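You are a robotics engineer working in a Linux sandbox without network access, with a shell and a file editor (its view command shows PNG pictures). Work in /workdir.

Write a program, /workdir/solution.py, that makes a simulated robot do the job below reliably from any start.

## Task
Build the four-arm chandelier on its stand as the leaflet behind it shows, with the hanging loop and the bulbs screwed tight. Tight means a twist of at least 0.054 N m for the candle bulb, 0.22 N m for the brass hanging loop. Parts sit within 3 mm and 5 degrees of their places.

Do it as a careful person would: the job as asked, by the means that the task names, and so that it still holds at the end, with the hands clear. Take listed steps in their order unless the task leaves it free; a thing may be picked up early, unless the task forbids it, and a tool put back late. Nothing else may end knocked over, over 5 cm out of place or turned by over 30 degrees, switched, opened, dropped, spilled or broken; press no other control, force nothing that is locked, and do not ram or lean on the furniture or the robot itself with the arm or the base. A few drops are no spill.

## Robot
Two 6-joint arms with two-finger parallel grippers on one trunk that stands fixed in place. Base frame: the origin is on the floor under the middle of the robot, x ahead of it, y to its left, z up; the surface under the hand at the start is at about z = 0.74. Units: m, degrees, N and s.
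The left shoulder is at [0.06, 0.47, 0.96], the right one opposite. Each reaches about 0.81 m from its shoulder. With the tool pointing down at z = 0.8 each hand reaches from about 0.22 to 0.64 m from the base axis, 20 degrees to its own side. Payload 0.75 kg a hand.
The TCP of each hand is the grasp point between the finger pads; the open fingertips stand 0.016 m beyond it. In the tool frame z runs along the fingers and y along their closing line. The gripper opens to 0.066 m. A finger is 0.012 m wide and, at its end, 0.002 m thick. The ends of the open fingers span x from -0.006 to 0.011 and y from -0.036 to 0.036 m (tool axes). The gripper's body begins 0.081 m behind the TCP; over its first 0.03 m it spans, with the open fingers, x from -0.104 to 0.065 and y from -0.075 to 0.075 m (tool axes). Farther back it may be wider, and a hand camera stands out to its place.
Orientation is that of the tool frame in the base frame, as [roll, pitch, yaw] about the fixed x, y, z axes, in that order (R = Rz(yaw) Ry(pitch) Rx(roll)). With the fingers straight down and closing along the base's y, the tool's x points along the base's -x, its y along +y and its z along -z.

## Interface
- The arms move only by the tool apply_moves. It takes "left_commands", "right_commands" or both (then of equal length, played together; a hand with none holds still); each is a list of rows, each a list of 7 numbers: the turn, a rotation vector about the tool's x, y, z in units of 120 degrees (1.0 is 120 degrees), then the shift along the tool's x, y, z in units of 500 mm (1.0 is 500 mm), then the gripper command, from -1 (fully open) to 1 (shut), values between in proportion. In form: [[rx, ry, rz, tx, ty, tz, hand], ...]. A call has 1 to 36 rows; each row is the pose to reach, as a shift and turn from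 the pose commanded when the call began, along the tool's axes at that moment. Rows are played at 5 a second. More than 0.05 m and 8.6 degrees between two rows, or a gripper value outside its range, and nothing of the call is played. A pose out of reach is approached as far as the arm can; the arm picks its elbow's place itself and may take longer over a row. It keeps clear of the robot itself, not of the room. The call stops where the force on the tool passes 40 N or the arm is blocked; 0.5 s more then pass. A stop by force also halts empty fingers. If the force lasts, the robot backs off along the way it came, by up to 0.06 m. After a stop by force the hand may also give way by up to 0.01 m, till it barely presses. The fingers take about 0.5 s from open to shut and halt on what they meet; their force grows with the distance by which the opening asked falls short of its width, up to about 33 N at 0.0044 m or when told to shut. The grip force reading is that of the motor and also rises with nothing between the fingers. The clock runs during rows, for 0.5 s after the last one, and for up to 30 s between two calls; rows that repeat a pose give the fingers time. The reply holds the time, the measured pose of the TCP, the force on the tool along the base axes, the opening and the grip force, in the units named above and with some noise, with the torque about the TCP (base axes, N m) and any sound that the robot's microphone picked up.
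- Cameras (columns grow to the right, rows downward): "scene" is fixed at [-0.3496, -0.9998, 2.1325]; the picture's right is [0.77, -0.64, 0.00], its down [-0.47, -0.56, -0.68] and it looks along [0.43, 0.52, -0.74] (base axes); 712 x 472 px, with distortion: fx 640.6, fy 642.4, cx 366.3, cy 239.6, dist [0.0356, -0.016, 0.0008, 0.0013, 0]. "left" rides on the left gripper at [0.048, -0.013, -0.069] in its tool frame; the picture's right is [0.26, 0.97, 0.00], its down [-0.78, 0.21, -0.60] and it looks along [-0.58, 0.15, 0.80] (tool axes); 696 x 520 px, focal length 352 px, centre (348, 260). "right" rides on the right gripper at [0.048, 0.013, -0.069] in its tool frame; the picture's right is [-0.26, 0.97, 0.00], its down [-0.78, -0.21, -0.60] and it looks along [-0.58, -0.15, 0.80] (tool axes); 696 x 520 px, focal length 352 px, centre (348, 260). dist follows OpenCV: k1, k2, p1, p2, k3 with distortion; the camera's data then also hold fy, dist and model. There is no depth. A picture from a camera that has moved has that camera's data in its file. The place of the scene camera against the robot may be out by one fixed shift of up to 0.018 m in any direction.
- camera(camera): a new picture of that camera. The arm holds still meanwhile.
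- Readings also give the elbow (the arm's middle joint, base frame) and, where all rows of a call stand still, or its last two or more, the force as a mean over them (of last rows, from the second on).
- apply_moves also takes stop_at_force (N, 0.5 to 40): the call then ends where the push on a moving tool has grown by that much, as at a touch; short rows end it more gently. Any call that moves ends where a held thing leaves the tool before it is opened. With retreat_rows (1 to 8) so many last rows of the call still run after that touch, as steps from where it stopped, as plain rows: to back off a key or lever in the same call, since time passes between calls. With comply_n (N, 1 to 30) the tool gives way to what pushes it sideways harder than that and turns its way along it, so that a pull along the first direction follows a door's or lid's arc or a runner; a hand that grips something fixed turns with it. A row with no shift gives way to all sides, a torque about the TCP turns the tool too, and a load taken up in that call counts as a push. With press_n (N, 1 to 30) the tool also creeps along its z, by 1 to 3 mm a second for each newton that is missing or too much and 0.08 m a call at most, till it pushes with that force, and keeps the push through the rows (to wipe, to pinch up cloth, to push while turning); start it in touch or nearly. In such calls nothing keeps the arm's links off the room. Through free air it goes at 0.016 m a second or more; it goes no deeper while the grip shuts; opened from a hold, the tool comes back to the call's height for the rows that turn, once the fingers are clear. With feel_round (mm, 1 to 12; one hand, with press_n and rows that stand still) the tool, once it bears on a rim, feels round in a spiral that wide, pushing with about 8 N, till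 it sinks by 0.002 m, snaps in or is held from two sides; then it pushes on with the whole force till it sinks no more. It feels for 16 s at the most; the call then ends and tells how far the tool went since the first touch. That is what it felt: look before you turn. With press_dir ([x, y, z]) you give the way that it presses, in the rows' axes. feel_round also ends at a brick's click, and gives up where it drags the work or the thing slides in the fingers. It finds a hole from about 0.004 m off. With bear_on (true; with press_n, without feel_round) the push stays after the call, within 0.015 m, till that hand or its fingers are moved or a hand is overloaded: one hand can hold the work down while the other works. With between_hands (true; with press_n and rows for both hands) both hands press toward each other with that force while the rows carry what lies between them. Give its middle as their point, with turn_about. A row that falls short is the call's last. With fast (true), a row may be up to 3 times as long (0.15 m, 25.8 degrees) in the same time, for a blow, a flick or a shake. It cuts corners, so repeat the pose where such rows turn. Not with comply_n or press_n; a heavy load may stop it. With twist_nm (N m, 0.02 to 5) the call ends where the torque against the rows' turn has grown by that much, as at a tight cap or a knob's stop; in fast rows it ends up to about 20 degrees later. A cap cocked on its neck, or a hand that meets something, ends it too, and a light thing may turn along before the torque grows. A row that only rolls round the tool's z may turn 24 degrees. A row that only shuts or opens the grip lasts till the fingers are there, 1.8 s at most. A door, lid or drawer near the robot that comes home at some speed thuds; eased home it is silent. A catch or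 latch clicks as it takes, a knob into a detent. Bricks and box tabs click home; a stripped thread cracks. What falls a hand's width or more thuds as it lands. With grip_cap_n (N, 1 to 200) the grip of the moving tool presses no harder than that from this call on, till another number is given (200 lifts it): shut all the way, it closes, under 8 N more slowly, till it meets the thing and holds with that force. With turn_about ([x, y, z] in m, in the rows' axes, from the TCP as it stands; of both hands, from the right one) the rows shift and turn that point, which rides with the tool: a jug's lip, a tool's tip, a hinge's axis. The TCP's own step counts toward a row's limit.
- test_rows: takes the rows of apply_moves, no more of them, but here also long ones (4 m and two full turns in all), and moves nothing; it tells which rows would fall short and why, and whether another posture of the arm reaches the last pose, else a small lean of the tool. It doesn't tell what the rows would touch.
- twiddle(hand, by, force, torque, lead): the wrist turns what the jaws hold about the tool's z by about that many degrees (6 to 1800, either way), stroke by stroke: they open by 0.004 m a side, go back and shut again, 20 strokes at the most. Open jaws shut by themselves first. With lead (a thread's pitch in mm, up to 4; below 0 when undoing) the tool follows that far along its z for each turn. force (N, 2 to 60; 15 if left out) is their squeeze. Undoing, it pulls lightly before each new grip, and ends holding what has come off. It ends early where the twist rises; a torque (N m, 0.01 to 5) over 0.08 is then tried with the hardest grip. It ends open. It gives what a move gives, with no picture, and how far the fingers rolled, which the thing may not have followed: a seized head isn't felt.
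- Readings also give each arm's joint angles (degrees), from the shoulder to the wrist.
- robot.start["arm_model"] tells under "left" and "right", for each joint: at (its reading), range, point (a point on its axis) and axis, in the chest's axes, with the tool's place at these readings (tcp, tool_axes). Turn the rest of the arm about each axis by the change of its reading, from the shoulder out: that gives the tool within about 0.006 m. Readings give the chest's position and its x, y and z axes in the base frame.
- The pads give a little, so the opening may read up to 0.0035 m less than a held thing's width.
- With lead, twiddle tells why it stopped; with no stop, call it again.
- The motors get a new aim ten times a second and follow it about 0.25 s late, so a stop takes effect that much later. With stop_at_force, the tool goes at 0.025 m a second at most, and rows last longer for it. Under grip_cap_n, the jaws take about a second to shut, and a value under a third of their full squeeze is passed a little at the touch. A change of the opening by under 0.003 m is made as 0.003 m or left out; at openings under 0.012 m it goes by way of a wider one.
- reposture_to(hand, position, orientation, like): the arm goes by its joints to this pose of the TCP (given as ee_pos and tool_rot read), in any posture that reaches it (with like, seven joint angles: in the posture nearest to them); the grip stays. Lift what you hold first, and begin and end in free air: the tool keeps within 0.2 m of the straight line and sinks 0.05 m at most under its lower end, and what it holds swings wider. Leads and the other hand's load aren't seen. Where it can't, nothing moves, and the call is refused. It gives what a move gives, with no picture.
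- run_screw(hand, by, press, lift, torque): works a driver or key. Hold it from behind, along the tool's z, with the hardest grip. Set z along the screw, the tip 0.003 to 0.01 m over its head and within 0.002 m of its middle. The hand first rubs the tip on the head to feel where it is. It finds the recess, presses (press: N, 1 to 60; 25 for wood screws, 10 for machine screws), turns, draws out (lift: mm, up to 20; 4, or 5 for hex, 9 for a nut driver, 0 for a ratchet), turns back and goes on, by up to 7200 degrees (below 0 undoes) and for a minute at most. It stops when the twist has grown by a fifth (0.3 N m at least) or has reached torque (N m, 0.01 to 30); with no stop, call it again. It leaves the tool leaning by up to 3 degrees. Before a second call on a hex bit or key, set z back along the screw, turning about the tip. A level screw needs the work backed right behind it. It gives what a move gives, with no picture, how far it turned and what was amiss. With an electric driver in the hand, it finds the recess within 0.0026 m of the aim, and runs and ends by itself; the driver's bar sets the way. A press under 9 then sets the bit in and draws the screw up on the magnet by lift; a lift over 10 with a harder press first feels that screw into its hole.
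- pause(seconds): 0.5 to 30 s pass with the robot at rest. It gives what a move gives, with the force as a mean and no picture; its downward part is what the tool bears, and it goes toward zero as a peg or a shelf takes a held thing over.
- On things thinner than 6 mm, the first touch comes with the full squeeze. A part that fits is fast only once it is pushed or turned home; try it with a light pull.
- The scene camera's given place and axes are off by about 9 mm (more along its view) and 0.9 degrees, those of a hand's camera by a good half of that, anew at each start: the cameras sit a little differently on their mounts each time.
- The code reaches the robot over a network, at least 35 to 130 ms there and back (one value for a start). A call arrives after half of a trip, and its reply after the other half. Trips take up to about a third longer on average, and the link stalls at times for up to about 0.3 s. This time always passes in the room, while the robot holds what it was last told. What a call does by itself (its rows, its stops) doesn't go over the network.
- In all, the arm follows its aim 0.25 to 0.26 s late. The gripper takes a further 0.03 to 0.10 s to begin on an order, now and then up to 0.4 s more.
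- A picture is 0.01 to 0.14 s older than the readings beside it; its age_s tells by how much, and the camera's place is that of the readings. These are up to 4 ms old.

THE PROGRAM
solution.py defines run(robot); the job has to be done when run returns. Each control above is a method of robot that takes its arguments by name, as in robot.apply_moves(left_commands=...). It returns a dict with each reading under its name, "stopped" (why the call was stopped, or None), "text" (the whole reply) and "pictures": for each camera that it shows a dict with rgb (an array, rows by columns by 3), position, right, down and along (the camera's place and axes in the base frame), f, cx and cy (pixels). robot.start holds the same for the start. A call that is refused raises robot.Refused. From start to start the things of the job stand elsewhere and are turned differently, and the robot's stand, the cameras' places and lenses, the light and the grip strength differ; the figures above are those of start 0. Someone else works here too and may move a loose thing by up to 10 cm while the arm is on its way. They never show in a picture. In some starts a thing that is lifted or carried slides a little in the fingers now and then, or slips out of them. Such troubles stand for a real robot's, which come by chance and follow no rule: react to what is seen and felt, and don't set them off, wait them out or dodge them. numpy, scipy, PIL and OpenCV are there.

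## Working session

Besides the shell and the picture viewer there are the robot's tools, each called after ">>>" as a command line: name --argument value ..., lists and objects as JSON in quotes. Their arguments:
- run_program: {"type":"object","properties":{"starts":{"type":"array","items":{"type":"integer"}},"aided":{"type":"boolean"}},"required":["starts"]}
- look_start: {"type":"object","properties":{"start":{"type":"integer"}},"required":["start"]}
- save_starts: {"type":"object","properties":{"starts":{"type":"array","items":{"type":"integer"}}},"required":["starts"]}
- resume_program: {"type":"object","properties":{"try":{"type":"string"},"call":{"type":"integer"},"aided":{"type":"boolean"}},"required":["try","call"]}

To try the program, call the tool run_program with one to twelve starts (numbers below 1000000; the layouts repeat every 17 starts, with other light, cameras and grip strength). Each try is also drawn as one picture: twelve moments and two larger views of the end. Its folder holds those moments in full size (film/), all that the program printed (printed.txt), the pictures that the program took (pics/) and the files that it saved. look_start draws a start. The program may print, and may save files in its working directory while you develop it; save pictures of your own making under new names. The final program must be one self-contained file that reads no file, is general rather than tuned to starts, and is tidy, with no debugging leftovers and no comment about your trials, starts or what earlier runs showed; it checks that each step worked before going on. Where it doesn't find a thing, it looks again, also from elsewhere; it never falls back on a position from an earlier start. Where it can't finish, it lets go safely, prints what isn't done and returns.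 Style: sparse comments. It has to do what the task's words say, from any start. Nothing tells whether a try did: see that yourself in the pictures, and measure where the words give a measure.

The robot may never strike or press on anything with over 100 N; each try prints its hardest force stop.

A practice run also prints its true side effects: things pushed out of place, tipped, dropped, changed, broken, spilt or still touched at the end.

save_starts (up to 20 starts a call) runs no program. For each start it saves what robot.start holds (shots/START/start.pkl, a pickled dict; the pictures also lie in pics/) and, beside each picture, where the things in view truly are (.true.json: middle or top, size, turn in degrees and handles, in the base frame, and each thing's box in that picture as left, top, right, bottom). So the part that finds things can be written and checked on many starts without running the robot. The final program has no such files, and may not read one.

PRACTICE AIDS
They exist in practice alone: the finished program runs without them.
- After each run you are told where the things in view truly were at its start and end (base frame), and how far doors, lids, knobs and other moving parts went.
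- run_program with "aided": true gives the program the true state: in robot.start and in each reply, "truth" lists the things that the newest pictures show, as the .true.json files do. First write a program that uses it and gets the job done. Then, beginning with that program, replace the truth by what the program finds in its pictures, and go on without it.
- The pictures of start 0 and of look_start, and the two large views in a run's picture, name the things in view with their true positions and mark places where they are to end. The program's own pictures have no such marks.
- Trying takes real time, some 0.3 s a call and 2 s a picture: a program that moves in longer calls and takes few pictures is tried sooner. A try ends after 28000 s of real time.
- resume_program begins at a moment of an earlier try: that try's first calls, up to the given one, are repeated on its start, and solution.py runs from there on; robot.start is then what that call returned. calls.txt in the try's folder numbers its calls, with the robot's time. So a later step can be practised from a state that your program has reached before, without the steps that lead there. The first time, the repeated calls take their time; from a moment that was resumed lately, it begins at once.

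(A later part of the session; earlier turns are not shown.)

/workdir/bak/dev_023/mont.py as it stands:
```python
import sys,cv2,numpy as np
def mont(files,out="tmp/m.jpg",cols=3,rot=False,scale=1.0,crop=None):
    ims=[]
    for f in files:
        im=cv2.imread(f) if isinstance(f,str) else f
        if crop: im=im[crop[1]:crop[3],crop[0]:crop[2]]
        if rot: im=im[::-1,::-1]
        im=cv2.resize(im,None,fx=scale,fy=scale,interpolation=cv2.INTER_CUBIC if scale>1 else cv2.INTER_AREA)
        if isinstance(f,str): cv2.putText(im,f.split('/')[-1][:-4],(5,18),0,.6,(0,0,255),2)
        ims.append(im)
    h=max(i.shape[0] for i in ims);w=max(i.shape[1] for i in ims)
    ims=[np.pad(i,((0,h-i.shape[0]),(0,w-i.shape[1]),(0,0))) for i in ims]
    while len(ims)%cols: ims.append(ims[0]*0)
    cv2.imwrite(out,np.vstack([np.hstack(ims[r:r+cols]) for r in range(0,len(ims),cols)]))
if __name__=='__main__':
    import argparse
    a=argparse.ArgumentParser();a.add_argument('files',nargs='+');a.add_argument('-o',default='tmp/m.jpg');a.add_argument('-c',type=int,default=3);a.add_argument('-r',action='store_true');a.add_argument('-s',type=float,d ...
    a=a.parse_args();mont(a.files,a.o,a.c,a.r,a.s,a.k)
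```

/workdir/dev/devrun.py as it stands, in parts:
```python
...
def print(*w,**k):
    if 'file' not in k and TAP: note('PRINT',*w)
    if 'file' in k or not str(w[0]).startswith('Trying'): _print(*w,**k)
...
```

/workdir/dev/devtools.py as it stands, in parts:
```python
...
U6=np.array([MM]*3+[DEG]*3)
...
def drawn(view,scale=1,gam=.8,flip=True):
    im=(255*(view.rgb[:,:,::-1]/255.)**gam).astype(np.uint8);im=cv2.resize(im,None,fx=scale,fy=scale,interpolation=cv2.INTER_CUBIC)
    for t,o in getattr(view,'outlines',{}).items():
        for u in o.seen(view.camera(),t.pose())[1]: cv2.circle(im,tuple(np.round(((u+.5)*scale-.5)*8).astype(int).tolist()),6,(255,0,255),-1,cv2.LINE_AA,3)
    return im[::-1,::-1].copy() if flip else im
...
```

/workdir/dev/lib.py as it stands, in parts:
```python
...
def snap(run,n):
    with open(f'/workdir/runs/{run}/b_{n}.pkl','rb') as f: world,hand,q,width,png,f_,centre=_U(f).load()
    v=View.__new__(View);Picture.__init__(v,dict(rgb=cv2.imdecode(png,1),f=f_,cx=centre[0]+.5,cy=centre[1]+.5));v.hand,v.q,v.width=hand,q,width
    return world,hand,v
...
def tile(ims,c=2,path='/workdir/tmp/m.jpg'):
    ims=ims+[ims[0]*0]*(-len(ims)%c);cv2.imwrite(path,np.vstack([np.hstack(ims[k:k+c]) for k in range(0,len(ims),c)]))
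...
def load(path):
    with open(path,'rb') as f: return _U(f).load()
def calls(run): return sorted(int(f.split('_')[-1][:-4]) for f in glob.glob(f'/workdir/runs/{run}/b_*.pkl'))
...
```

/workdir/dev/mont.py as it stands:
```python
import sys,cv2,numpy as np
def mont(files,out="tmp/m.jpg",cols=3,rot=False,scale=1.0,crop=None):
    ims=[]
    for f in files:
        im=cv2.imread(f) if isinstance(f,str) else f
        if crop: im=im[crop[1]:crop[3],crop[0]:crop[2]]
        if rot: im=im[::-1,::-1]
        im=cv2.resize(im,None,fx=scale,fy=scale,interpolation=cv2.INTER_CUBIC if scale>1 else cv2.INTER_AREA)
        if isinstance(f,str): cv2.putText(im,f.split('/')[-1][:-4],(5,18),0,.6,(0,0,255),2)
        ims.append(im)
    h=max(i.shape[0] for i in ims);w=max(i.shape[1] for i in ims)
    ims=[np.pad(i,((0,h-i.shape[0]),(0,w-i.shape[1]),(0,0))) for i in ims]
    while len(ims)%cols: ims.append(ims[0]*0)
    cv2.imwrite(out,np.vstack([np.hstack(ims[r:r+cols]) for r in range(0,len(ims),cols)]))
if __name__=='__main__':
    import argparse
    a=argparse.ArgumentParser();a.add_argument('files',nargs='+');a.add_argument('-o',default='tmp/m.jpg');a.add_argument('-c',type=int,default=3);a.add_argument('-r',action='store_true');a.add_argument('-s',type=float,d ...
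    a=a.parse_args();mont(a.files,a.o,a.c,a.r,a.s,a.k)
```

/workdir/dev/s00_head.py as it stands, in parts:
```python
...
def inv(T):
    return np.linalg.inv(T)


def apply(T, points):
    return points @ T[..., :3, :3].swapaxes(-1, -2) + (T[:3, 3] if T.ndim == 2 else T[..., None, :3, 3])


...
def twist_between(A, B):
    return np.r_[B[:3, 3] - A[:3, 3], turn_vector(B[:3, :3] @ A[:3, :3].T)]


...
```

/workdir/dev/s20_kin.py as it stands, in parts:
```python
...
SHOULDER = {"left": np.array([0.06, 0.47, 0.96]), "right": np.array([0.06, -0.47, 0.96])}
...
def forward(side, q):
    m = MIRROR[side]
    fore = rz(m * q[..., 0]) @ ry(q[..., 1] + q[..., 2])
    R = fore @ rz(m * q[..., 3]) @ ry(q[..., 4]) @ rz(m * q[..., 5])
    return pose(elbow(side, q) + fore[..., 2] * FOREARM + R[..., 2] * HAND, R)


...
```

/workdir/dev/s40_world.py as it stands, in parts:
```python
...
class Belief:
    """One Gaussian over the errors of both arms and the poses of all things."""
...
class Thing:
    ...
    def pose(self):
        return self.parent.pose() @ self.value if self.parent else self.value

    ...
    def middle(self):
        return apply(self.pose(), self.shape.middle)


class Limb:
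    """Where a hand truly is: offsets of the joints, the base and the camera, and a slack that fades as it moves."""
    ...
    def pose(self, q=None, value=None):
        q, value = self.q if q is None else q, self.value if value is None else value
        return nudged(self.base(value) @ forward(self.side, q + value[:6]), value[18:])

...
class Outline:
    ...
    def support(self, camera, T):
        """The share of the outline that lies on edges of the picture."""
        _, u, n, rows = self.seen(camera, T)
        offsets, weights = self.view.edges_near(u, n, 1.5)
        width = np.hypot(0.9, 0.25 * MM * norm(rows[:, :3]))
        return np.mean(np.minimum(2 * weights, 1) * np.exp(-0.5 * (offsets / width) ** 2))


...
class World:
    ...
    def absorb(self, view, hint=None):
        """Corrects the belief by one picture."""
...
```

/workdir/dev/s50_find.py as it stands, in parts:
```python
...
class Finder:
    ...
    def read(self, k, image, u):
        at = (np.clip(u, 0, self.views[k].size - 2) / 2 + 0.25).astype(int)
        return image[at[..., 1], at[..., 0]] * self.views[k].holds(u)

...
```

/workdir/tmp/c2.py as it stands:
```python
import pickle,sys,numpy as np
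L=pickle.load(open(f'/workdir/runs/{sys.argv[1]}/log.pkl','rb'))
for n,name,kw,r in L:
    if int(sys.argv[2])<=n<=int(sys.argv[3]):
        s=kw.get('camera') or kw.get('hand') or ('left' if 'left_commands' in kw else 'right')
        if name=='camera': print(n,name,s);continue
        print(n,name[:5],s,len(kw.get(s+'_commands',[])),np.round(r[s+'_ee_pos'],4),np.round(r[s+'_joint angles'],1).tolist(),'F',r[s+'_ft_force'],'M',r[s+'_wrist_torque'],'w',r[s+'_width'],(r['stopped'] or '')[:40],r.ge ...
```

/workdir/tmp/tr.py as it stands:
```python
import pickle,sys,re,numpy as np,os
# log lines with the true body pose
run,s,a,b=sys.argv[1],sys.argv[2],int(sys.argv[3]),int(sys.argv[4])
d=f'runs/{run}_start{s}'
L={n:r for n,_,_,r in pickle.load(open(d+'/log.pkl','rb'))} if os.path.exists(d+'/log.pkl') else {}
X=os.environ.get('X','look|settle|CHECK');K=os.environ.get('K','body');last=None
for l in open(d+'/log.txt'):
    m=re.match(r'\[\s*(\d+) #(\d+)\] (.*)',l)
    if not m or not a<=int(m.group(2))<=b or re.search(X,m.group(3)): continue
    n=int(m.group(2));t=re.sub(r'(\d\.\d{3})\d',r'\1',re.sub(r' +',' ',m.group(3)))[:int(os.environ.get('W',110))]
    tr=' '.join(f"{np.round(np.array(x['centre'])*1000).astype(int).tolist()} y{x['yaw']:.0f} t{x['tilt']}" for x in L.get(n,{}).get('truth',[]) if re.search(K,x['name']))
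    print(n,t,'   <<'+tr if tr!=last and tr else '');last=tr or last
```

View /workdir/tmp/m.jpg

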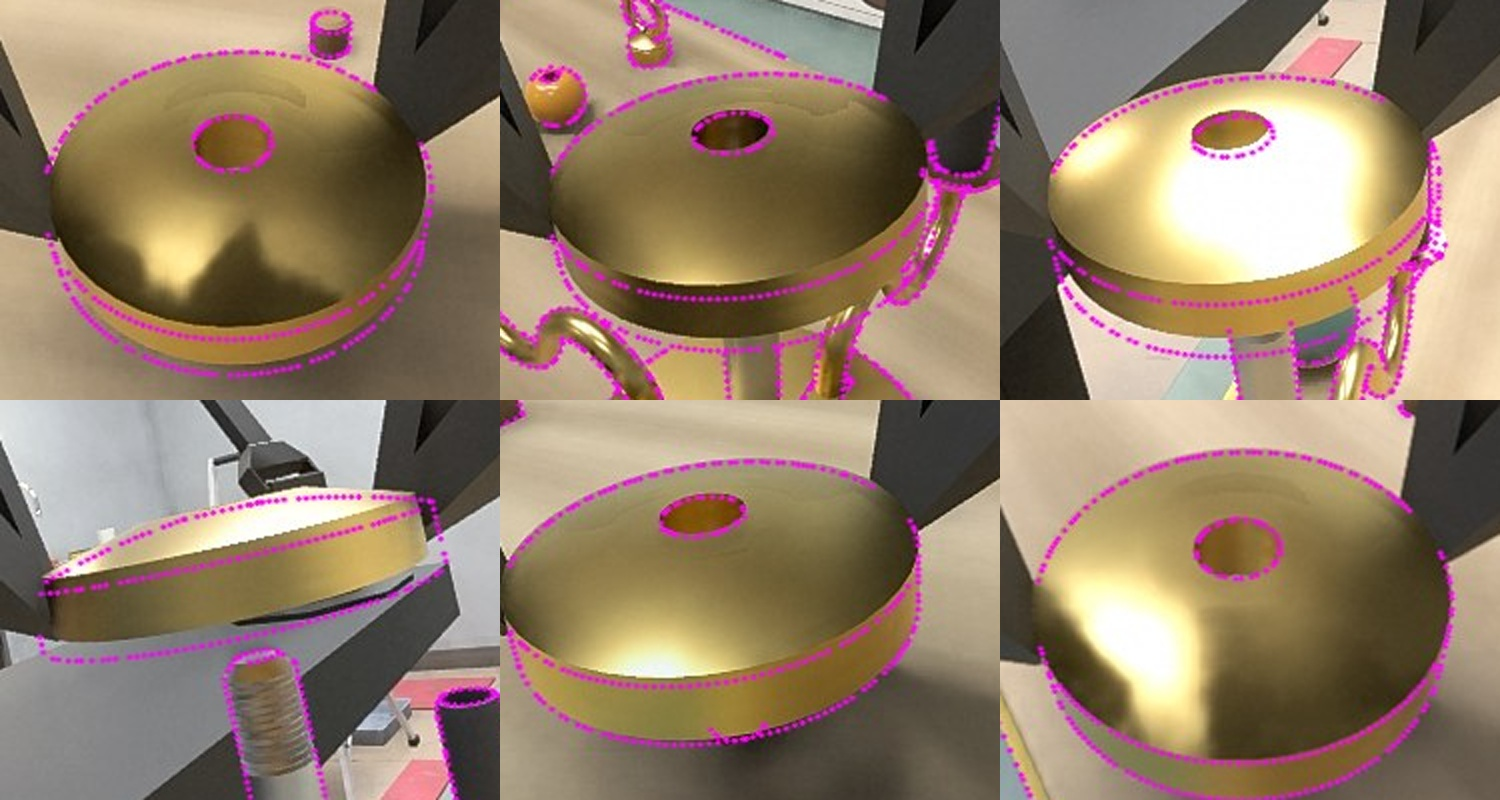

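```bash
cd /workdir; cat dev/devtools.py; cat > tmp/p1.py <<'E'
exec(open('dev/lib.py').read())
run='026_start1';ims=[]
L={n:r for n,_,_,r in pickle.load(open(f'runs/{run}/log.pkl','rb'))}
for n in (392,396,408,422,432,444):
    world,hand,v=snap(run,n);print(n,'dq',(v.q-hand.q).round(2),'w',hand.width)
    world.absorb(v);hand.q=v.q;p=hand.load;B=world.body
    tb=[np.array(t['centre']) for t in L[n]['truth'] if 'body' in t['name']][0];tp=[np.array(t['centre']) for t in L[n]['truth'] if 'plate' in t['name']][0]
    print('  rel belief',((p.middle()-B.middle())*1000).round(1),'true',((tp-tb)*1000).round(1),'in hand',(apply(p.value,p.shape.middle)*1000).round(1),'sup',round(v.support[p],2),'lens',(hand.value[12:18]/U6).round(1))
    ims.append(cv2.resize(drawn(v)[220:420,240:490],None,fx=2,fy=2,interpolation=cv2.INTER_CUBIC))
tile(ims,3)
E
python tmp/p1.py
```

```text
np.set_printoptions(precision=3,suppress=True,linewidth=200)
U6=np.array([MM]*3+[DEG]*3)
NAMES={'curved brass arm':'arm','amber bead':'bead','brass drip pan':'pan','teal baluster':'baluster','brass clamping plate':'plate','brass chandelier body':'body','ivory candle sleeve':'sleeve'}
def truth_things(truth):
    out=[]
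    for t in truth:
        k=NAMES.get(t['name'])
        if not k: continue
        R=rz(t['yaw']);c=np.array(t['centre'])
        p=c-R@[.0485 if k=='arm' else 0,0,0];p[2]=t['foot_top_z'][0]+(.002 if k=='arm' else 0)
        out.append([k,pose(p,R@ry(1 if k=='arm' else 0)@rz(45 if k=='body' else 0))])
    return out
def drawn(view,scale=1,gam=.8,flip=True):
    im=(255*(view.rgb[:,:,::-1]/255.)**gam).astype(np.uint8);im=cv2.resize(im,None,fx=scale,fy=scale,interpolation=cv2.INTER_CUBIC)
    for t,o in getattr(view,'outlines',{}).items():
        for u in o.seen(view.camera(),t.pose())[1]: cv2.circle(im,tuple(np.round(((u+.5)*scale-.5)*8).astype(int).tolist()),6,(255,0,255),-1,cv2.LINE_AA,3)
    return im[::-1,::-1].copy() if flip else im
def fmt(sup): return ' '.join(f'{t.kind[:3]}{s:.2f}' for t,s in sup.items())
def load_views(path,H):
    import pickle
    L=pickle.load(open(path,'rb'));V=[]
    for n,kw,r in L:
        if n=='camera' and kw['camera'] in H:
            s=kw['camera'];p=dict(r['pictures'][s]);p['rgb']=cv2.imdecode(p['rgb'],1);V.append(View(H[s],p))
        elif 'left_width' in r:
            for s in H:H[s].width=r[s+'_width']
    return V,L[0][2]
392 dq [-0.21  0.75 -1.14  0.11  0.36 -0.24] w 0.0511
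  rel belief [-35.7 240.9 -65.7] true [-34. 242. -66.] in hand [ 6.4 -0.1 10.7] sup 0.85 lens [ 7.   3.1 -9.3  0.1 -0.2  0.2]
396 dq [ 0.06  0.63 -0.49 -0.01 -0.11  0.07] w 0.0511
  rel belief [  2.1   1.9 109.8] true [  0.   2. 110.] in hand [ 6.6 -0.  10.4] sup 0.87 lens [ 7.   3.1 -9.3  0.1 -0.2  0.2]
408 dq [ 0.42  0.01  0.14  0.18 -0.32  0.31] w 0.0511
  rel belief [ -0.8   2.2 109.5] true [ -3.   3. 109.] in hand [ 6.5 -0.1  8.9] sup 0.88 lens [ 7.   3.1 -9.3  0.1 -0.2  0.2]
422 dq [ 0.47 -0.08  0.03  0.26 -0.23  0.38] w 0.0511
  rel belief [ -1.8   2.7 110.9] true [ -4.   5. 110.] in hand [5.6 0.1 6.9] sup 0.82 lens [ 7.1  3.1 -9.3  0.1 -0.2  0.2]
432 dq [ 0.45 -0.18  0.09  0.24 -0.3   0.38] w 0.0511
  rel belief [ -0.7   2.4 111.8] true [ -4.   6. 112.] in hand [5.8 0.3 4.9] sup 0.83 lens [ 7.1  3.1 -9.3  0.1 -0.2  0.2]
444 dq [ 0.43 -0.18  0.08  0.29 -0.22  0.4 ] w 0.0511
  rel belief [ -2.4   3.1 113. ] true [ -5.   6. 113.] in hand [5.6 0.3 5.1] sup 0.84 lens [ 7.1  3.1 -9.3  0.1 -0.2  0.2]
```

```bash
cd /workdir; cat > tmp/p2.py <<'E'
exec(open('dev/lib.py').read())
for s in range(0,17):
    st=pickle.load(open(f'shots/{s}/start.pkl','rb'));o=[]
    for side in SHOULDER:
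        T=pose(st[side+'_ee_pos'],Rotation.from_euler('xyz',st[side+'_tool_rot'],degrees=True).as_matrix())
        p=st['pictures'][side];C=pose(p['position'],Rotation.from_matrix(np.array([p['right'],p['down'],p['along']]).T).as_matrix())
        M=Limb(Belief(),side).mount;o.append(f"{(twist_between(M,inv(T)@C)/U6).round(1)} f{p['f']:.0f} {p['cx']:.0f} {p['cy']:.0f}")
    print(s,*o)
for run in ('026_start1','026_start3','026_start10'):
    D=[]
    for n in calls(run)[12:200:6]:
        w,h,v=snap(run,n);D.append(twist_between(np.eye(4),inv(forward(h.side,h.q))@forward(h.side,v.q))/U6 if h.side=='right' else np.full(6,np.nan))
    print(run,np.nanmean(D,0).round(2),np.nanstd(D,0).round(2),(h.value[12:18]/U6).round(1))
E
python tmp/p2.py
```

```text
0 [ 0.1 -0.1  0.1  0.  -0.1 -0. ] f352 348 260 [ 0.2  0.1 -0.7  0.1 -0.   0. ] f352 348 260
1 [ 0.3 -0.2 -0.2  0.   0.1  0.1] f352 348 260 [-2.4 -0.4  2.3  0.1  0.  -0. ] f352 348 260
2 [-0.3 -0.   0.1  0.  -0.1  0.1] f352 348 260 [ 0.2 -0.1 -0.5  0.1 -0.1  0. ] f352 348 260
3 [-0.  -0.3  0.1  0.  -0.1  0. ] f352 348 260 [ 0.3  0.2 -0.6  0.1 -0.   0. ] f352 348 260
4 [ 0.1  0.1 -0.   0.   0.1 -0.1] f352 348 260 [ 2.4  0.5  0.6  0.  -0.  -0. ] f352 348 260
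5 [ 0.4 -0.2 -0.1 -0.   0.1  0. ] f352 348 260 [ 0.1 -0.2 -0.8  0.   0.   0. ] f352 348 260
6 [-0.1  0.1  0.1 -0.1  0.  -0.1] f352 348 260 [-0.2  0.4 -0.9 -0.   0.  -0.1] f352 348 260
7 [-0.2  0.2  0.3 -0.   0.   0.1] f352 348 260 [-0.2 -0.2 -0.7 -0.   0.1  0.1] f352 348 260
8 [-0.1  0.1  0.2 -0.1  0.   0. ] f352 348 260 [-0.   0.3 -0.4  0.  -0.  -0. ] f352 348 260
9 [ 0.3  0.2  0.2 -0.1  0.   0.1] f352 348 260 [ 0.2 -0.1 -1.  -0.1 -0.1  0. ] f352 348 260
10 [-0.   0.2 -0.  -0.  -0.1  0.1] f352 348 260 [-0.  -0.1 -0.8  0.  -0.1  0.1] f352 348 260
11 [-0.3  0.   0.1 -0.1 -0.   0. ] f352 348 260 [ 0.2  0.1 -0.6 -0.  -0.1 -0. ] f352 348 260
12 [ 0.2 -0.1 -0.1 -0.   0.  -0.1] f352 348 260 [-0.1  0.1 -0.8 -0.  -0.  -0.2] f352 348 260
13 [-0.1 -0.3  0.2 -0.   0.  -0. ] f352 348 260 [ 0.2 -0.1 -0.9  0.   0.  -0.1] f352 348 260
14 [-0.1 -0.2 -0.2 -0.  -0.1 -0. ] f352 348 260 [-0.2  0.3 -0.6  0.  -0.1 -0. ] f352 348 260
15 [-0.2  0.  -0.   0.1  0.1 -0. ] f352 348 260 [ 0.2 -0.  -1.   0.1  0.  -0.1] f352 348 260
16 [-0.2 -0.1 -0.2 -0.  -0.1 -0. ] f352 348 260 [ 0.1  0.1 -0.5  0.1 -0.1 -0. ] f352 348 260
026_start1 [-13.49  20.27  10.78  -0.49  -0.49  -4.4 ] [46.8  88.94 36.17  2.1   1.96 18.88] [ 7.   3.1 -9.   0.1 -0.2  0.2]
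026_start3 [-0.02 -0.01 -0.62  0.02 -0.04 -0.02] [0.23 0.3  0.28 0.1  0.05 0.04] [ 3.  -1.4  3.6 -0.  -0.1  0.1]
026_start10 [-11.78   8.31   2.38  -0.42  -0.47  -3.34] [57.95 40.58 14.58  2.17  2.33 16.62] [ 2.9  1.7  3.2 -0.4  0.1 -0. ]
```

```bash
cd /workdir; W=150 python tmp/tr.py 026 10 386 430 | head -30;  python tmp/c2.py 026_start10 388 398 | cut -c1-230; W=120 python tmp/tr.py 026 15 440 522 | grep -v locate; W=150 python tmp/tr.py 026 15 344 352
```

```text
386 rests bead 0 0.766 [-0.3 0.9 1.2 -0.5 0.1 0. ]    <<[362, -154, 848] y-26 t0
386 plan loop left cost 3.592 take 0.056 grip 15 put 
389 grasp loop support 0.843 moved [-1.7 0.2 0. -0. -0. -0.6] 
395 shut 0.001 width 0.036 for 0.036 
396 STOP apply_moves {} stopped in row 6 (left hand): the held thing left the tool; the commanded pose is now the measured one | t: 715.2 left_ee_pos: [0. 
397 PRINT Trying again: the loop slipped out of the fingers. 
404 found loop [0.557 0.127 0.752] lean 0.100 yaw 90 score 0.720 
404 plan loop left cost 3.598 take 0.062 grip 15 put 
406 grasp loop support 0.856 moved [ 0.2 -0.1 0. 0.1 0.1 0. ] 
410 shut 0.000 width 0.036 for 0.036 
412 watch loop 0.782 [ 0.5 0. 0. -0.1 -0.4 0.4] 
412 deliver loop left 3.535 put 
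414 watch loop 0.777 [ 0.1 0. -0. -0.1 0. -0.1] 
416 down loop height 0.002 drop 0 
419 rests loop 0 0.628 [ 0.6 -1.4 0.1 -0.2 0. 1.3] 
419 plan loop right cost 0.255 take 0.255 grip 4 fit 
422 grasp loop support 0.629 moved [-0.1 -0.5 0. -0.3 -0. -0.8] 
430 shut 0.001 width 0.004 for 0.007 
388 apply left 16 [0.5454 0.1295 0.8368] [38.9, 50.1, 0.0, 54.7, -12.7, 65.9, 46.2] F [-16.8, 13.4, 1.3] M [0.13, 0.26, 0.06] w 0.0468  
389 camera left
390 apply left 3 [0.548  0.1307 0.8234] [38.7, 51.2, 0.0, 55.3, -12.9, 64.0, 45.3] F [3.5, -3.8, 4.0] M [0.17, 0.29, 0.1] w 0.0468  
391 apply left 3 [0.5543 0.1313 0.8057] [38.3, 53.8, 0.0, 53.9, -13.3, 62.7, 45.8] F [-15.9, 12.9, 2.2] M [0.1, 0.29, 0.04] w 0.0468  
392 apply left 3 [0.5564 0.1291 0.7967] [38.3, 55.3, 0.0, 52.8, -13.3, 62.2, 45.4] F [-17.2, 12.9, 3.2] M [0.27, 0.15, 0.03] w 0.0468  
393 apply left 2 [0.5583 0.1312 0.7969] [38.2, 55.4, 0.0, 52.5, -13.8, 62.5, 45.4] F [-16.0, 12.7, 2.1] M [-0.25, -0.13, -0.07] w 0.0468  
394 apply left 2 [0.5574 0.1305 0.7964] [38.2, 55.5, 0.0, 52.5, -13.4, 62.5, 45.3] F [-14.2, 11.8, 2.5] M [-0.1, -0.19, -0.03] w 0.0468  
395 apply left 2 [0.5569 0.1303 0.7963] [38.2, 55.5, 0.0, 52.3, -12.9, 62.8, 44.9] F [-19.5, 14.5, 1.8] M [-0.07, -0.26, -0.07] w 0.0369  
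396 apply left 6 [0.5569 0.129  0.8275] [38.1, 53.2, 0.0, 50.7, -12.2, 66.6, 44.2] F [-2.0, 0.0, -0.2] M [-0.02, -0.18, -0.01] w 0.0 stopped in row 6 (left hand): the held t 
397 apply left 2 [0.557  0.1289 0.8274] [38.1, 53.1, 0.0, 50.7, -12.2, 66.5, 44.3] F [2.1, -1.9, 0.0] M [0.11, -0.03, 0.03] w 0.0464  
398 repos left 0 [0.557  0.1288 0.8269] [38.1, 53.1, 0.0, 50.9, -12.2, 66.2, 44.4] F [15.3, -11.8, -0.7] M [0.09, 0.3, 0.03] w 0.0464  
445 shut 0.000 width 0.004 for 0.007 
447 watch loop 0.876 [ 1.2 0.4 -0.4 -0.3 0.2 1.4] 
447 deliver loop right 0.001 fit 
449 watch loop 0.898 [ 3.6 0.1 -2.9 -0.3 3.6 0.5] 
451 watch loop 0.909 [-0.1 -0. 0.3 -0.1 0. 0. ] 
459 probe loop 0 miss 0.002 depth 0.004 off [0.002 0.001] w -0.000 
460 sunk loop 0.853 depth 0.004 droop 0.227 off [0.002 0. ] w -0.000 
461 down loop height -0.001 drop 0 
469 stroke 0 turned 452.413 twist 0.059 free True z 0.983 
473 stroke 1 turned 631.880 twist 0.075 free True z 0.984 
477 stroke 2 turned 810.691 twist 0.050 free True z 0.985 
481 stroke 3 turned 989.849 twist 0.087 free True z 0.986 
485 stroke 4 turned 1168.705 twist 0.076 free True z 0.986 
489 stroke 5 turned 1347.771 twist 0.077 free True z 0.987 
493 stroke 6 turned 1526.900 twist 0.069 free True z 0.987 
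498 stroke 7 turned 1706.223 twist 0.107 free True z 0.988 
502 STOP apply_moves {'twist_nm': 0.12} stopped in row 23 (right hand): the torque grew by the amount asked; the commanded p 
502 stroke 8 turned 1813.252 twist -0.043 free False z 0.989 
503  step 0.164 lag 1.348 q5 88.877 0.007 [ 0.362 -0.145 0.989] 
504  step 0.230 lag 1.372 q5 93.853 0.007 [ 0.362 -0.145 0.989] 
505  step 0.263 lag 1.390 q5 98.835 0.007 [ 0.362 -0.145 0.989] 
506  step 0.310 lag 1.821 q5 103.404 0.007 [ 0.362 -0.146 0.989] 
507  step 0.314 lag 1.594 q5 108.631 0.008 [ 0.362 -0.146 0.989] 
508  step 0.373 lag 1.783 q5 113.442 0.009 [ 0.362 -0.146 0.989] 
509  step 0.422 lag 1.803 q5 118.422 0.009 [ 0.362 -0.146 0.989] 
512 rests loop 0 0.818 [ 0.4 1.4 6.6 -0.2 0.3 13. ] 
515 grasp loop support 0.790 moved [ 0.6 -2.6 -2.2 0.4 0.2 0.2] 
518 shut 0.000 width 0.004 for 0.006 
519 sunk loop 0.838 depth 0.007 droop -1.391 off [ 0.001 -0.001] w 0.000 
520 STOP apply_moves {} stopped in row 34 (right hand): the held thing left the tool; the commanded pose is now the measured 
521 PRINT Trying again: the loop slipped out of the fingers. 
344 rests plate 0 0.782 [ 0. -0.3 1.7 0.3 -0. 0. ] 
344 plan baluster right cost 0.000 take 0.000 grip 11 fit 
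346 grasp baluster support 0.704 moved [ 0.4 0.2 0. 0. 0. -0.2] 
349 shut 0.000 width 0.045 for 0.045 
350 STOP apply_moves {} stopped in row 6 (right hand): the held thing left the tool; the commanded pose is now the measured one | t: 633.8 left_ee_pos: [0 
351 PRINT Trying again: the baluster slipped out of the fingers. 
```

```bash
cd /workdir; K='body|arm' W=170 python tmp/tr.py 026 9 304 330 | cut -c1-330;  python tmp/c2.py 026_start9 306 316 | cut -c1-200; python dev/mont.py runs/026_start9/v_{306,311}.jpg -c 2 -s 1; ls runs/026_start9/v_3[012]?.jpg | sed 's/.*v_//' | tr '\n' ' '
```

```text
304 rests arm 0 0.777 [ 0.2 -0.1 -0.1 0.4 0.1 -0.1]    <<[427, -223, 848] y25 t0 [500, -250, 855] y-20 t1 [454, -151, 855] y70 t1 [401, -296, 855] y-110 t1 [650, 265, 793] y-90 t2
304 plan arm left cost 2.872 take 1.373 grip 107 meet 
307 grasp arm support 0.529 moved [ 1.2 -2.9 0. 0. -0.1 -1.2] 
311 shut 0.000 width 0.007 for 0.007    <<[427, -223, 848] y25 t0 [500, -250, 855] y-20 t1 [454, -151, 855] y70 t1 [401, -296, 855] y-110 t1 [650, 265, 793] y-90 t1
312 STOP apply_moves {} stopped in row 4 (left hand): the force on the tool passed its limit at 40 N (the readings are from after the stop); the commanded pose is now the mea    <<[427, -223, 848] y25 t0 [500, -250, 855] y-20 t1 [454, -151, 855] y70 t1 [401, -296, 855] y-110 t1 [648, 267, 796] y-91 t4
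313 watch arm 0.783 [-2.6 2.3 -0.3 -1.2 -1.4 1.8] 
313 deliver arm left 1.664 meet 
313 meet 1.294 [0.339 0.074 0.801] 2.080 
315 STOP apply_moves {} stopped in row 3 (left hand): the force on the tool passed its limit at 40 N (the readings are from after the stop); the commanded pose is now the mea    <<[425, -223, 848] y26 t0 [498, -249, 855] y-19 t1 [451, -150, 855] y71 t1 [400, -296, 855] y-109 t1 [645, 267, 800] y-89 t2
316 STOP apply_moves {} stopped in row 3 (left hand): the force on the tool passed its limit at 40 N (the readings are from after the stop); the commanded pose is now the mea    <<[422, -223, 848] y26 t0 [496, -248, 855] y-19 t1 [447, -149, 855] y71 t1 [398, -296, 855] y-109 t1 [637, 273, 798] y-88 t6
316 PRINT Trying again: the way is blocked. 
316 deliver arm left 1.664 meet 
316 meet 1.309 [0.384 0.042 0.806] 1.797 
318 STOP apply_moves {} stopped in row 3 (left hand): the force on the tool passed its limit at 40 N (the readings are from after the stop); the commanded pose is now the mea    <<[420, -223, 848] y27 t0 [494, -247, 855] y-18 t1 [444, -149, 855] y72 t1 [396, -297, 855] y-108 t1 [628, 272, 795] y-89 t3
319 STOP apply_moves {} stopped in row 4 (left hand): the force on the tool passed its limit at 40 N (the readings are from after the stop); the commanded pose is now the mea    <<[418, -223, 848] y27 t0 [492, -246, 855] y-18 t1 [442, -149, 855] y72 t1 [395, -297, 855] y-108 t1 [619, 280, 806] y-89 t8
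319 PRINT Trying again: the way is blocked. 
319 deliver arm left 1.664 meet 
319 meet 1.375 [0.436 0.091 0.817] 3.117 
321 STOP apply_moves {} stopped in row 5 (left hand): the force on the tool passed its limit at 40 N (the readings are from after the stop); the commanded pose is now the mea    <<[417, -223, 848] y28 t0 [491, -246, 855] y-17 t1 [440, -148, 855] y73 t1 [394, -297, 855] y-107 t1 [601, 268, 797] y-95 t27
322 PRINT Trying again: the way is blocked.    <<[417, -223, 848] y28 t0 [491, -246, 855] y-17 t1 [440, -148, 855] y73 t1 [394, -297, 855] y-107 t1 [608, 302, 841] y-95 t28
322 deliver arm left 1.664 meet 
322 meet 1.393 [0.376 0.053 0.821] 3.190 
325 watch arm 0.131 [ 0. 0. -0. -0. -0. 0.]    <<[417, -223, 848] y28 t0 [491, -246, 855] y-17 t1 [440, -148, 855] y73 t1 [394, -297, 855] y-107 t1 [348, 32, 845] y-155 t25
325 set down arm 1.295 
329 PRINT Trying again: the arm is not recognised in the fingers.    <<[417, -223, 848] y28 t0 [491, -246, 855] y-17 t1 [440, -148, 855] y73 t1 [394, -297, 855] y-107 t1 [222, -33, 54] y110 t98
306 apply left 16 [0.6534 0.3367 0.846 ] [-1.7, 61.3, 0.0, 43.1, 50.2, 78.6, -101.2] F [-26.5, -0.7, 2.0] M [0.13, -0.09, 0.16] w 0.0192  
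307 camera left
308 apply left 4 [0.6545 0.3225 0.833 ] [-0.4, 64.1, 0.0, 40.3, 50.8, 78.7, -100.8] F [-24.1, 0.4, 3.7] M [0.12, 0.0, -0.02] w 0.0192  
309 apply left 3 [0.6551 0.3074 0.8195] [1.1, 66.3, 0.0, 38.7, 51.0, 77.7, -100.4] F [-27.1, 1.8, 4.7] M [0.05, 0.24, -0.33] w 0.0192  
310 apply left 3 [0.6561 0.3008 0.8134] [1.7, 66.6, 0.0, 39.1, 51.3, 76.2, -100.9] F [4.4, 0.3, 4.4] M [0.03, 0.27, -0.28] w 0.0192  
311 apply left 2 [0.656  0.3007 0.8133] [1.7, 66.6, 0.0, 39.1, 51.4, 76.2, -100.9] F [-5.3, 1.0, 4.5] M [0.11, 0.02, -0.11] w 0.0072  
312 apply left 6 [0.654  0.303  0.8161] [1.6, 65.5, 0.0, 40.7, 50.8, 75.9, -100.3] F [-3.1, -0.7, 0.2] M [0.1, 0.2, -0.18] w 0.0072 stopped in row 4 (left hand): the force  
313 camera left
314 repos left 0 [0.6543 0.303  0.8161] [1.6, 65.5, 0.0, 40.6, 50.8, 75.8, -100.3] F [12.8, -0.2, -2.1] M [-0.08, 0.17, -0.18] w 0.0072  
315 apply left 17 [0.6509 0.3028 0.8212] [1.8, 64.2, 0.0, 41.8, 49.9, 76.2, -99.2] F [-29.2, 1.4, 3.0] M [0.06, -0.16, 0.31] w 0.0073 stopped in row 3 (left hand): the force  
316 apply left 5 [0.6431 0.3086 0.8187] [1.4, 61.1, 0.0, 48.3, 50.3, 73.6, -102.0] F [-31.1, 2.7, 2.2] M [0.01, -0.06, 0.21] w 0.0073 stopped in row 3 (left hand): the force  
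300.jpg 304.jpg 307.jpg 313.jpg 325.jpg [ WARN:0@0.015] global loadsave.cpp:275 findDecoder imread_('runs/026_start9/v_306.jpg'): can't open/read file: check file path/integrity
Traceback (most recent call last):
  File "/workdir/dev/mont.py", line 18, in <module>
    a=a.parse_args();mont(a.files,a.o,a.c,a.r,a.s,a.k)
                     ~~~~^^^^^^^^^^^^^^^^^^^^^^^^^^^^^
  File "/workdir/dev/mont.py", line 8, in mont
    im=cv2.resize(im,None,fx=scale,fy=scale,interpolation=cv2.INTER_CUBIC if scale>1 else cv2.INTER_AREA)
cv2.error: OpenCV(4.12.0) /io/opencv/modules/imgproc/src/resize.cpp:4208: error: (-215:Assertion failed) !ssize.empty() in function 'resize'
```

```bash
cd /workdir; W=100 X='look|settle|CHECK|watch|locate|found (pan|sle|bul|bea|bal|loo|pla)' python tmp/tr.py 026 16 28 402 | awk '!/sunk/ || ++k<14' | head -90
```

```text
28 MISSING body 
28 found arm [0.544 0.293 0.75 ] lean 0.700 yaw -90 score 0.730 
28 found arm [0.469 0.293 0.751] lean 2.600 yaw -90 score 0.710 
28 found arm [0.394 0.293 0.752] lean 2.800 yaw -90 score 0.690 
28 found arm [0.294 0.176 0.754] lean 2.400 yaw 90 score 0.630 
54 found body [ 0.335 -0.101 0.752] lean 0.200 yaw -5 score 0.600 
54 plan arm left cost 7.854 take 0.042 grip 58 put 
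57 grasp arm support 0.677 moved [ 0.1 -0.1 0. -0.1 0. 0.3] 
62 shut 0.001 width 0.018 for 0.018 
64 deliver arm left 7.849 put 
76 probe arm 0 miss 0.001 depth 0.006 off [0.001 0. ] w 0.000 
77 sunk arm 0.815 depth 0.007 droop -1.540 off [ 0.002 -0.001] w 0.000 
79 sunk arm 0.772 depth 0.012 droop -0.291 off [ 0.001 -0.001] w 0.000 
81 sunk arm 0.788 depth 0.012 droop -0.124 off [ 0.001 -0.001] w 0.000 
83 sunk arm 0.772 depth 0.012 droop 0.247 off [ 0.001 -0.001] w 0.000 
85 sunk arm 0.778 depth 0.012 droop -0.055 off [ 0.001 -0.001] w 0.000 
87 sunk arm 0.789 depth 0.012 droop -0.133 off [ 0.001 -0.001] w 0.000 
89 sunk arm 0.757 depth 0.012 droop -0.134 off [ 0.001 -0.001] w 0.000 
99 probe arm 1 miss 0.002 depth 0.006 off [0.001 0. ] w 0.000 
100 sunk arm 0.797 depth 0.007 droop -2.373 off [ 0.002 -0.001] w 0.000 
102 sunk arm 0.786 depth 0.012 droop -0.541 off [ 0.001 -0.001] w 0.000 
104 sunk arm 0.791 depth 0.012 droop -0.403 off [ 0.001 -0.001] w 0.000 
106 sunk arm 0.779 depth 0.012 droop -0.501 off [ 0.001 -0.001] w 0.000 
108 sunk arm 0.787 depth 0.012 droop 0.072 off [ 0.001 -0.001] w 0.000 
110 sunk arm 0.778 depth 0.012 droop -0.601 off [ 0.001 -0.001] w 0.000 
118 probe arm 2 miss 0.000 depth 0.006 off [0.002 0. ] w 0.000 
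138 probe arm 3 miss 0.000 depth 0.006 off [0.001 0.001] w 0.000 
158 probe arm 4 miss 0.000 depth 0.006 off [ 0.001 -0.001] w 0.000 
183 probe arm 5 miss 0.002 depth 0.006 off [0.001 0.001] w -0.000 
200 PRINT Trying again: the arm has slid in the fingers. 
200 deliver arm left 8.002 put 
212 probe arm 0 miss 0.001 depth 0.006 off [0.001 0.001] w -0.000 
229 PRINT Trying again: the arm has slid in the fingers. 
229 deliver arm left 8.435 put 
237 probe arm 0 miss 0.000 depth 0.006 off [0.001 0. ] w -0.000 
262 probe arm 1 miss 0.001 depth 0.006 off [0.001 0.001] w -0.000 
287 probe arm 2 miss 0.002 depth 0.007 off [0.001 0.001] w 0.000 
306 probe arm 3 miss 0.000 depth 0.006 off [-0.001 0. ] w -0.000 
312 down arm height 0.002 drop 0 
315 rests arm 0 0.882 [-0. -0.2 3.5 0.1 -1.1 -0.9] 
317 grasp arm support 0.897 moved [-0. -0.8 -0.1 0. -0. 0.4] 
320 shut 0.000 width 0.017 for 0.019 
326 down arm height 0.001 drop 0 
329 rests arm 0 0.899 [-0.5 -0.5 3.6 0.4 -1.3 -0.4] 
331 grasp arm support 0.884 moved [-0.1 -0.1 0.2 0. -0. 0.1] 
335 shut 0.000 width 0.017 for 0.019 
360 probe arm 1 miss 0.000 depth 0.006 off [0. 0.001] w 0.000 
385 probe arm 2 miss 0.001 depth 0.006 off [0.002 0.001] w 0.000 
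399 down arm height 0.001 drop 0 
402 rests arm 0 0.881 [-0.5 0.2 4. 0.2 4.1 -0.4] 
402 berth [ 0.343 -0.137 0.752] from [ 0.335 -0.101 0.752] cost 1.371 
402 drag 0.000 right 0.161 turn 9.874 yaw to be 4.696 
```

```bash
cd /workdir; python dev/mont.py runs/026_start16/v_{81,315}.jpg runs/025_start5/v_84.jpg runs/026_start16/v_575.jpg -c 2 -s 1;  W=100 X='look|settle|CHECK|locate' python tmp/tr.py 026 16 479 704 | awk '!/sunk/ || ++k<12' | grep -v "watch arm 0.[789]" | head -60
```

```text
479 rests arm 0 0.794 [ 0.4 0.3 0.3 -0.8 0.3 -0.2] 
479 plan arm left cost 1.534 take 0.534 grip 17 fit 
481 grasp arm support 0.902 moved [-0.5 -0.5 0. 0.1 0. -0. ] 
484 shut 0.000 width 0.018 for 0.018 
486 deliver arm left 0.993 fit 
498 probe arm 0 miss 0.003 depth 0.005 off [ 0.001 -0. ] w 0.000 
499 sunk arm 0.839 depth 0.005 droop -1.637 off [ 0.001 -0. ] w 0.000 
501 sunk arm 0.823 depth 0.009 droop -0.542 off [ 0. -0.] w 0.000 
503 sunk arm 0.819 depth 0.010 droop -0.116 off [ 0. -0.] w 0.000 
505 sunk arm 0.829 depth 0.011 droop 1.196 off [0.001 0. ] w 0.000 
507 sunk arm 0.824 depth 0.012 droop -0.072 off [0.001 0. ] w 0.000 
509 sunk arm 0.815 depth 0.012 droop 0.060 off [ 0. -0.] w 0.000 
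511 sunk arm 0.815 depth 0.013 droop -0.086 off [ 0. -0.] w 0.000 
514 sunk arm 0.842 depth 0.012 droop -5.694 off [ 0.002 -0.001] w 0.000 
516 sunk arm 0.826 depth 0.011 droop 2.189 off [ 0.001 -0.002] w 0.000 
518 sunk arm 0.818 depth 0.012 droop 0.153 off [ 0.001 -0.002] w 0.000 
520 sunk arm 0.827 depth 0.012 droop 0.454 off [ 0.001 -0.002] w 0.000 
575 PRINT Trying again: the arm has slid in the fingers. 
575 deliver arm left 7.552 put 
576 STOP apply_moves {} stopped in row 4 (left hand): the force on the tool passed its limit at 40 N (th 
577 STOP apply_moves {} stopped in row 3 (left hand): the force on the tool passed its limit at 40 N (th 
577 PRINT Trying again: the way is blocked. 
577 deliver arm left 8.270 put 
579 STOP apply_moves {} stopped in row 5 (left hand): the held thing left the tool; the commanded pose i 
580 PRINT Trying again: the way is blocked. 
580 deliver arm left 12.168 put 
583 PRINT Trying again: the arm slipped out of the fingers. 
583 plan arm left cost 1.395 take 0.395 grip 17 fit 
585 grasp arm support 0.809 moved [ 1. 0.3 0. 0. 0. -0.5] 
590 shut 0.000 width 0.018 for 0.018 
592 deliver arm left 1.031 fit 
598 probe arm 0 miss 0.000 depth 0.002 off [0.001 0.002] w 0.000 
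610 probe arm 1 miss 0.000 depth 0.002 off [0.003 0.002] w 0.000 
619 probe arm 2 miss 0.000 depth 0.001 off [0.001 0.002] w 0.000 
631 probe arm 3 miss 0.002 depth 0.002 off [0.001 0.003] w 0.000 
635 PRINT Trying again: the arm has slid in the fingers. 
635 deliver arm left 10.106 put 
645 probe arm 0 miss 0.000 depth 0.007 off [-0.001 0.001] w -0.000 
649 down arm height 0.001 drop 0 
652 rests arm 0 0.903 [ 0. 0.9 2.9 -0. 2.6 -0.5] 
654 grasp arm support 0.919 moved [ 0.4 -0.1 -0.1 0. 0.1 0.1] 
657 shut 0.000 width 0.017 for 0.019 
663 down arm height 0.001 drop 0 
666 rests arm 0 0.907 [ 0.7 0.5 2.9 0.1 -2.5 -1. ] 
668 grasp arm support 0.907 moved [ 0. -0. -0.1 0. -0.1 -0.1] 
671 shut 0.000 width 0.017 for 0.019 
675 down arm height 0.001 drop 0 
678 rests arm 0 0.899 [ 0.6 0.2 3.1 0. -2.7 -0.8] 
678 plan arm left cost 0.898 take 0.212 grip 18 fit 
680 grasp arm support 0.866 moved [ 0.5 -0.3 0. -0. 0. 0.3] 
685 shut 0.000 width 0.018 for 0.018 
687 deliver arm left 0.617 fit 
689 PRINT Trying again: the arm has slid in the fingers. 
689 deliver arm left 0.368 fit 
701 probe arm 0 miss 0.004 depth 0.010 off [ 0.001 -0.002] w 0.000 
```

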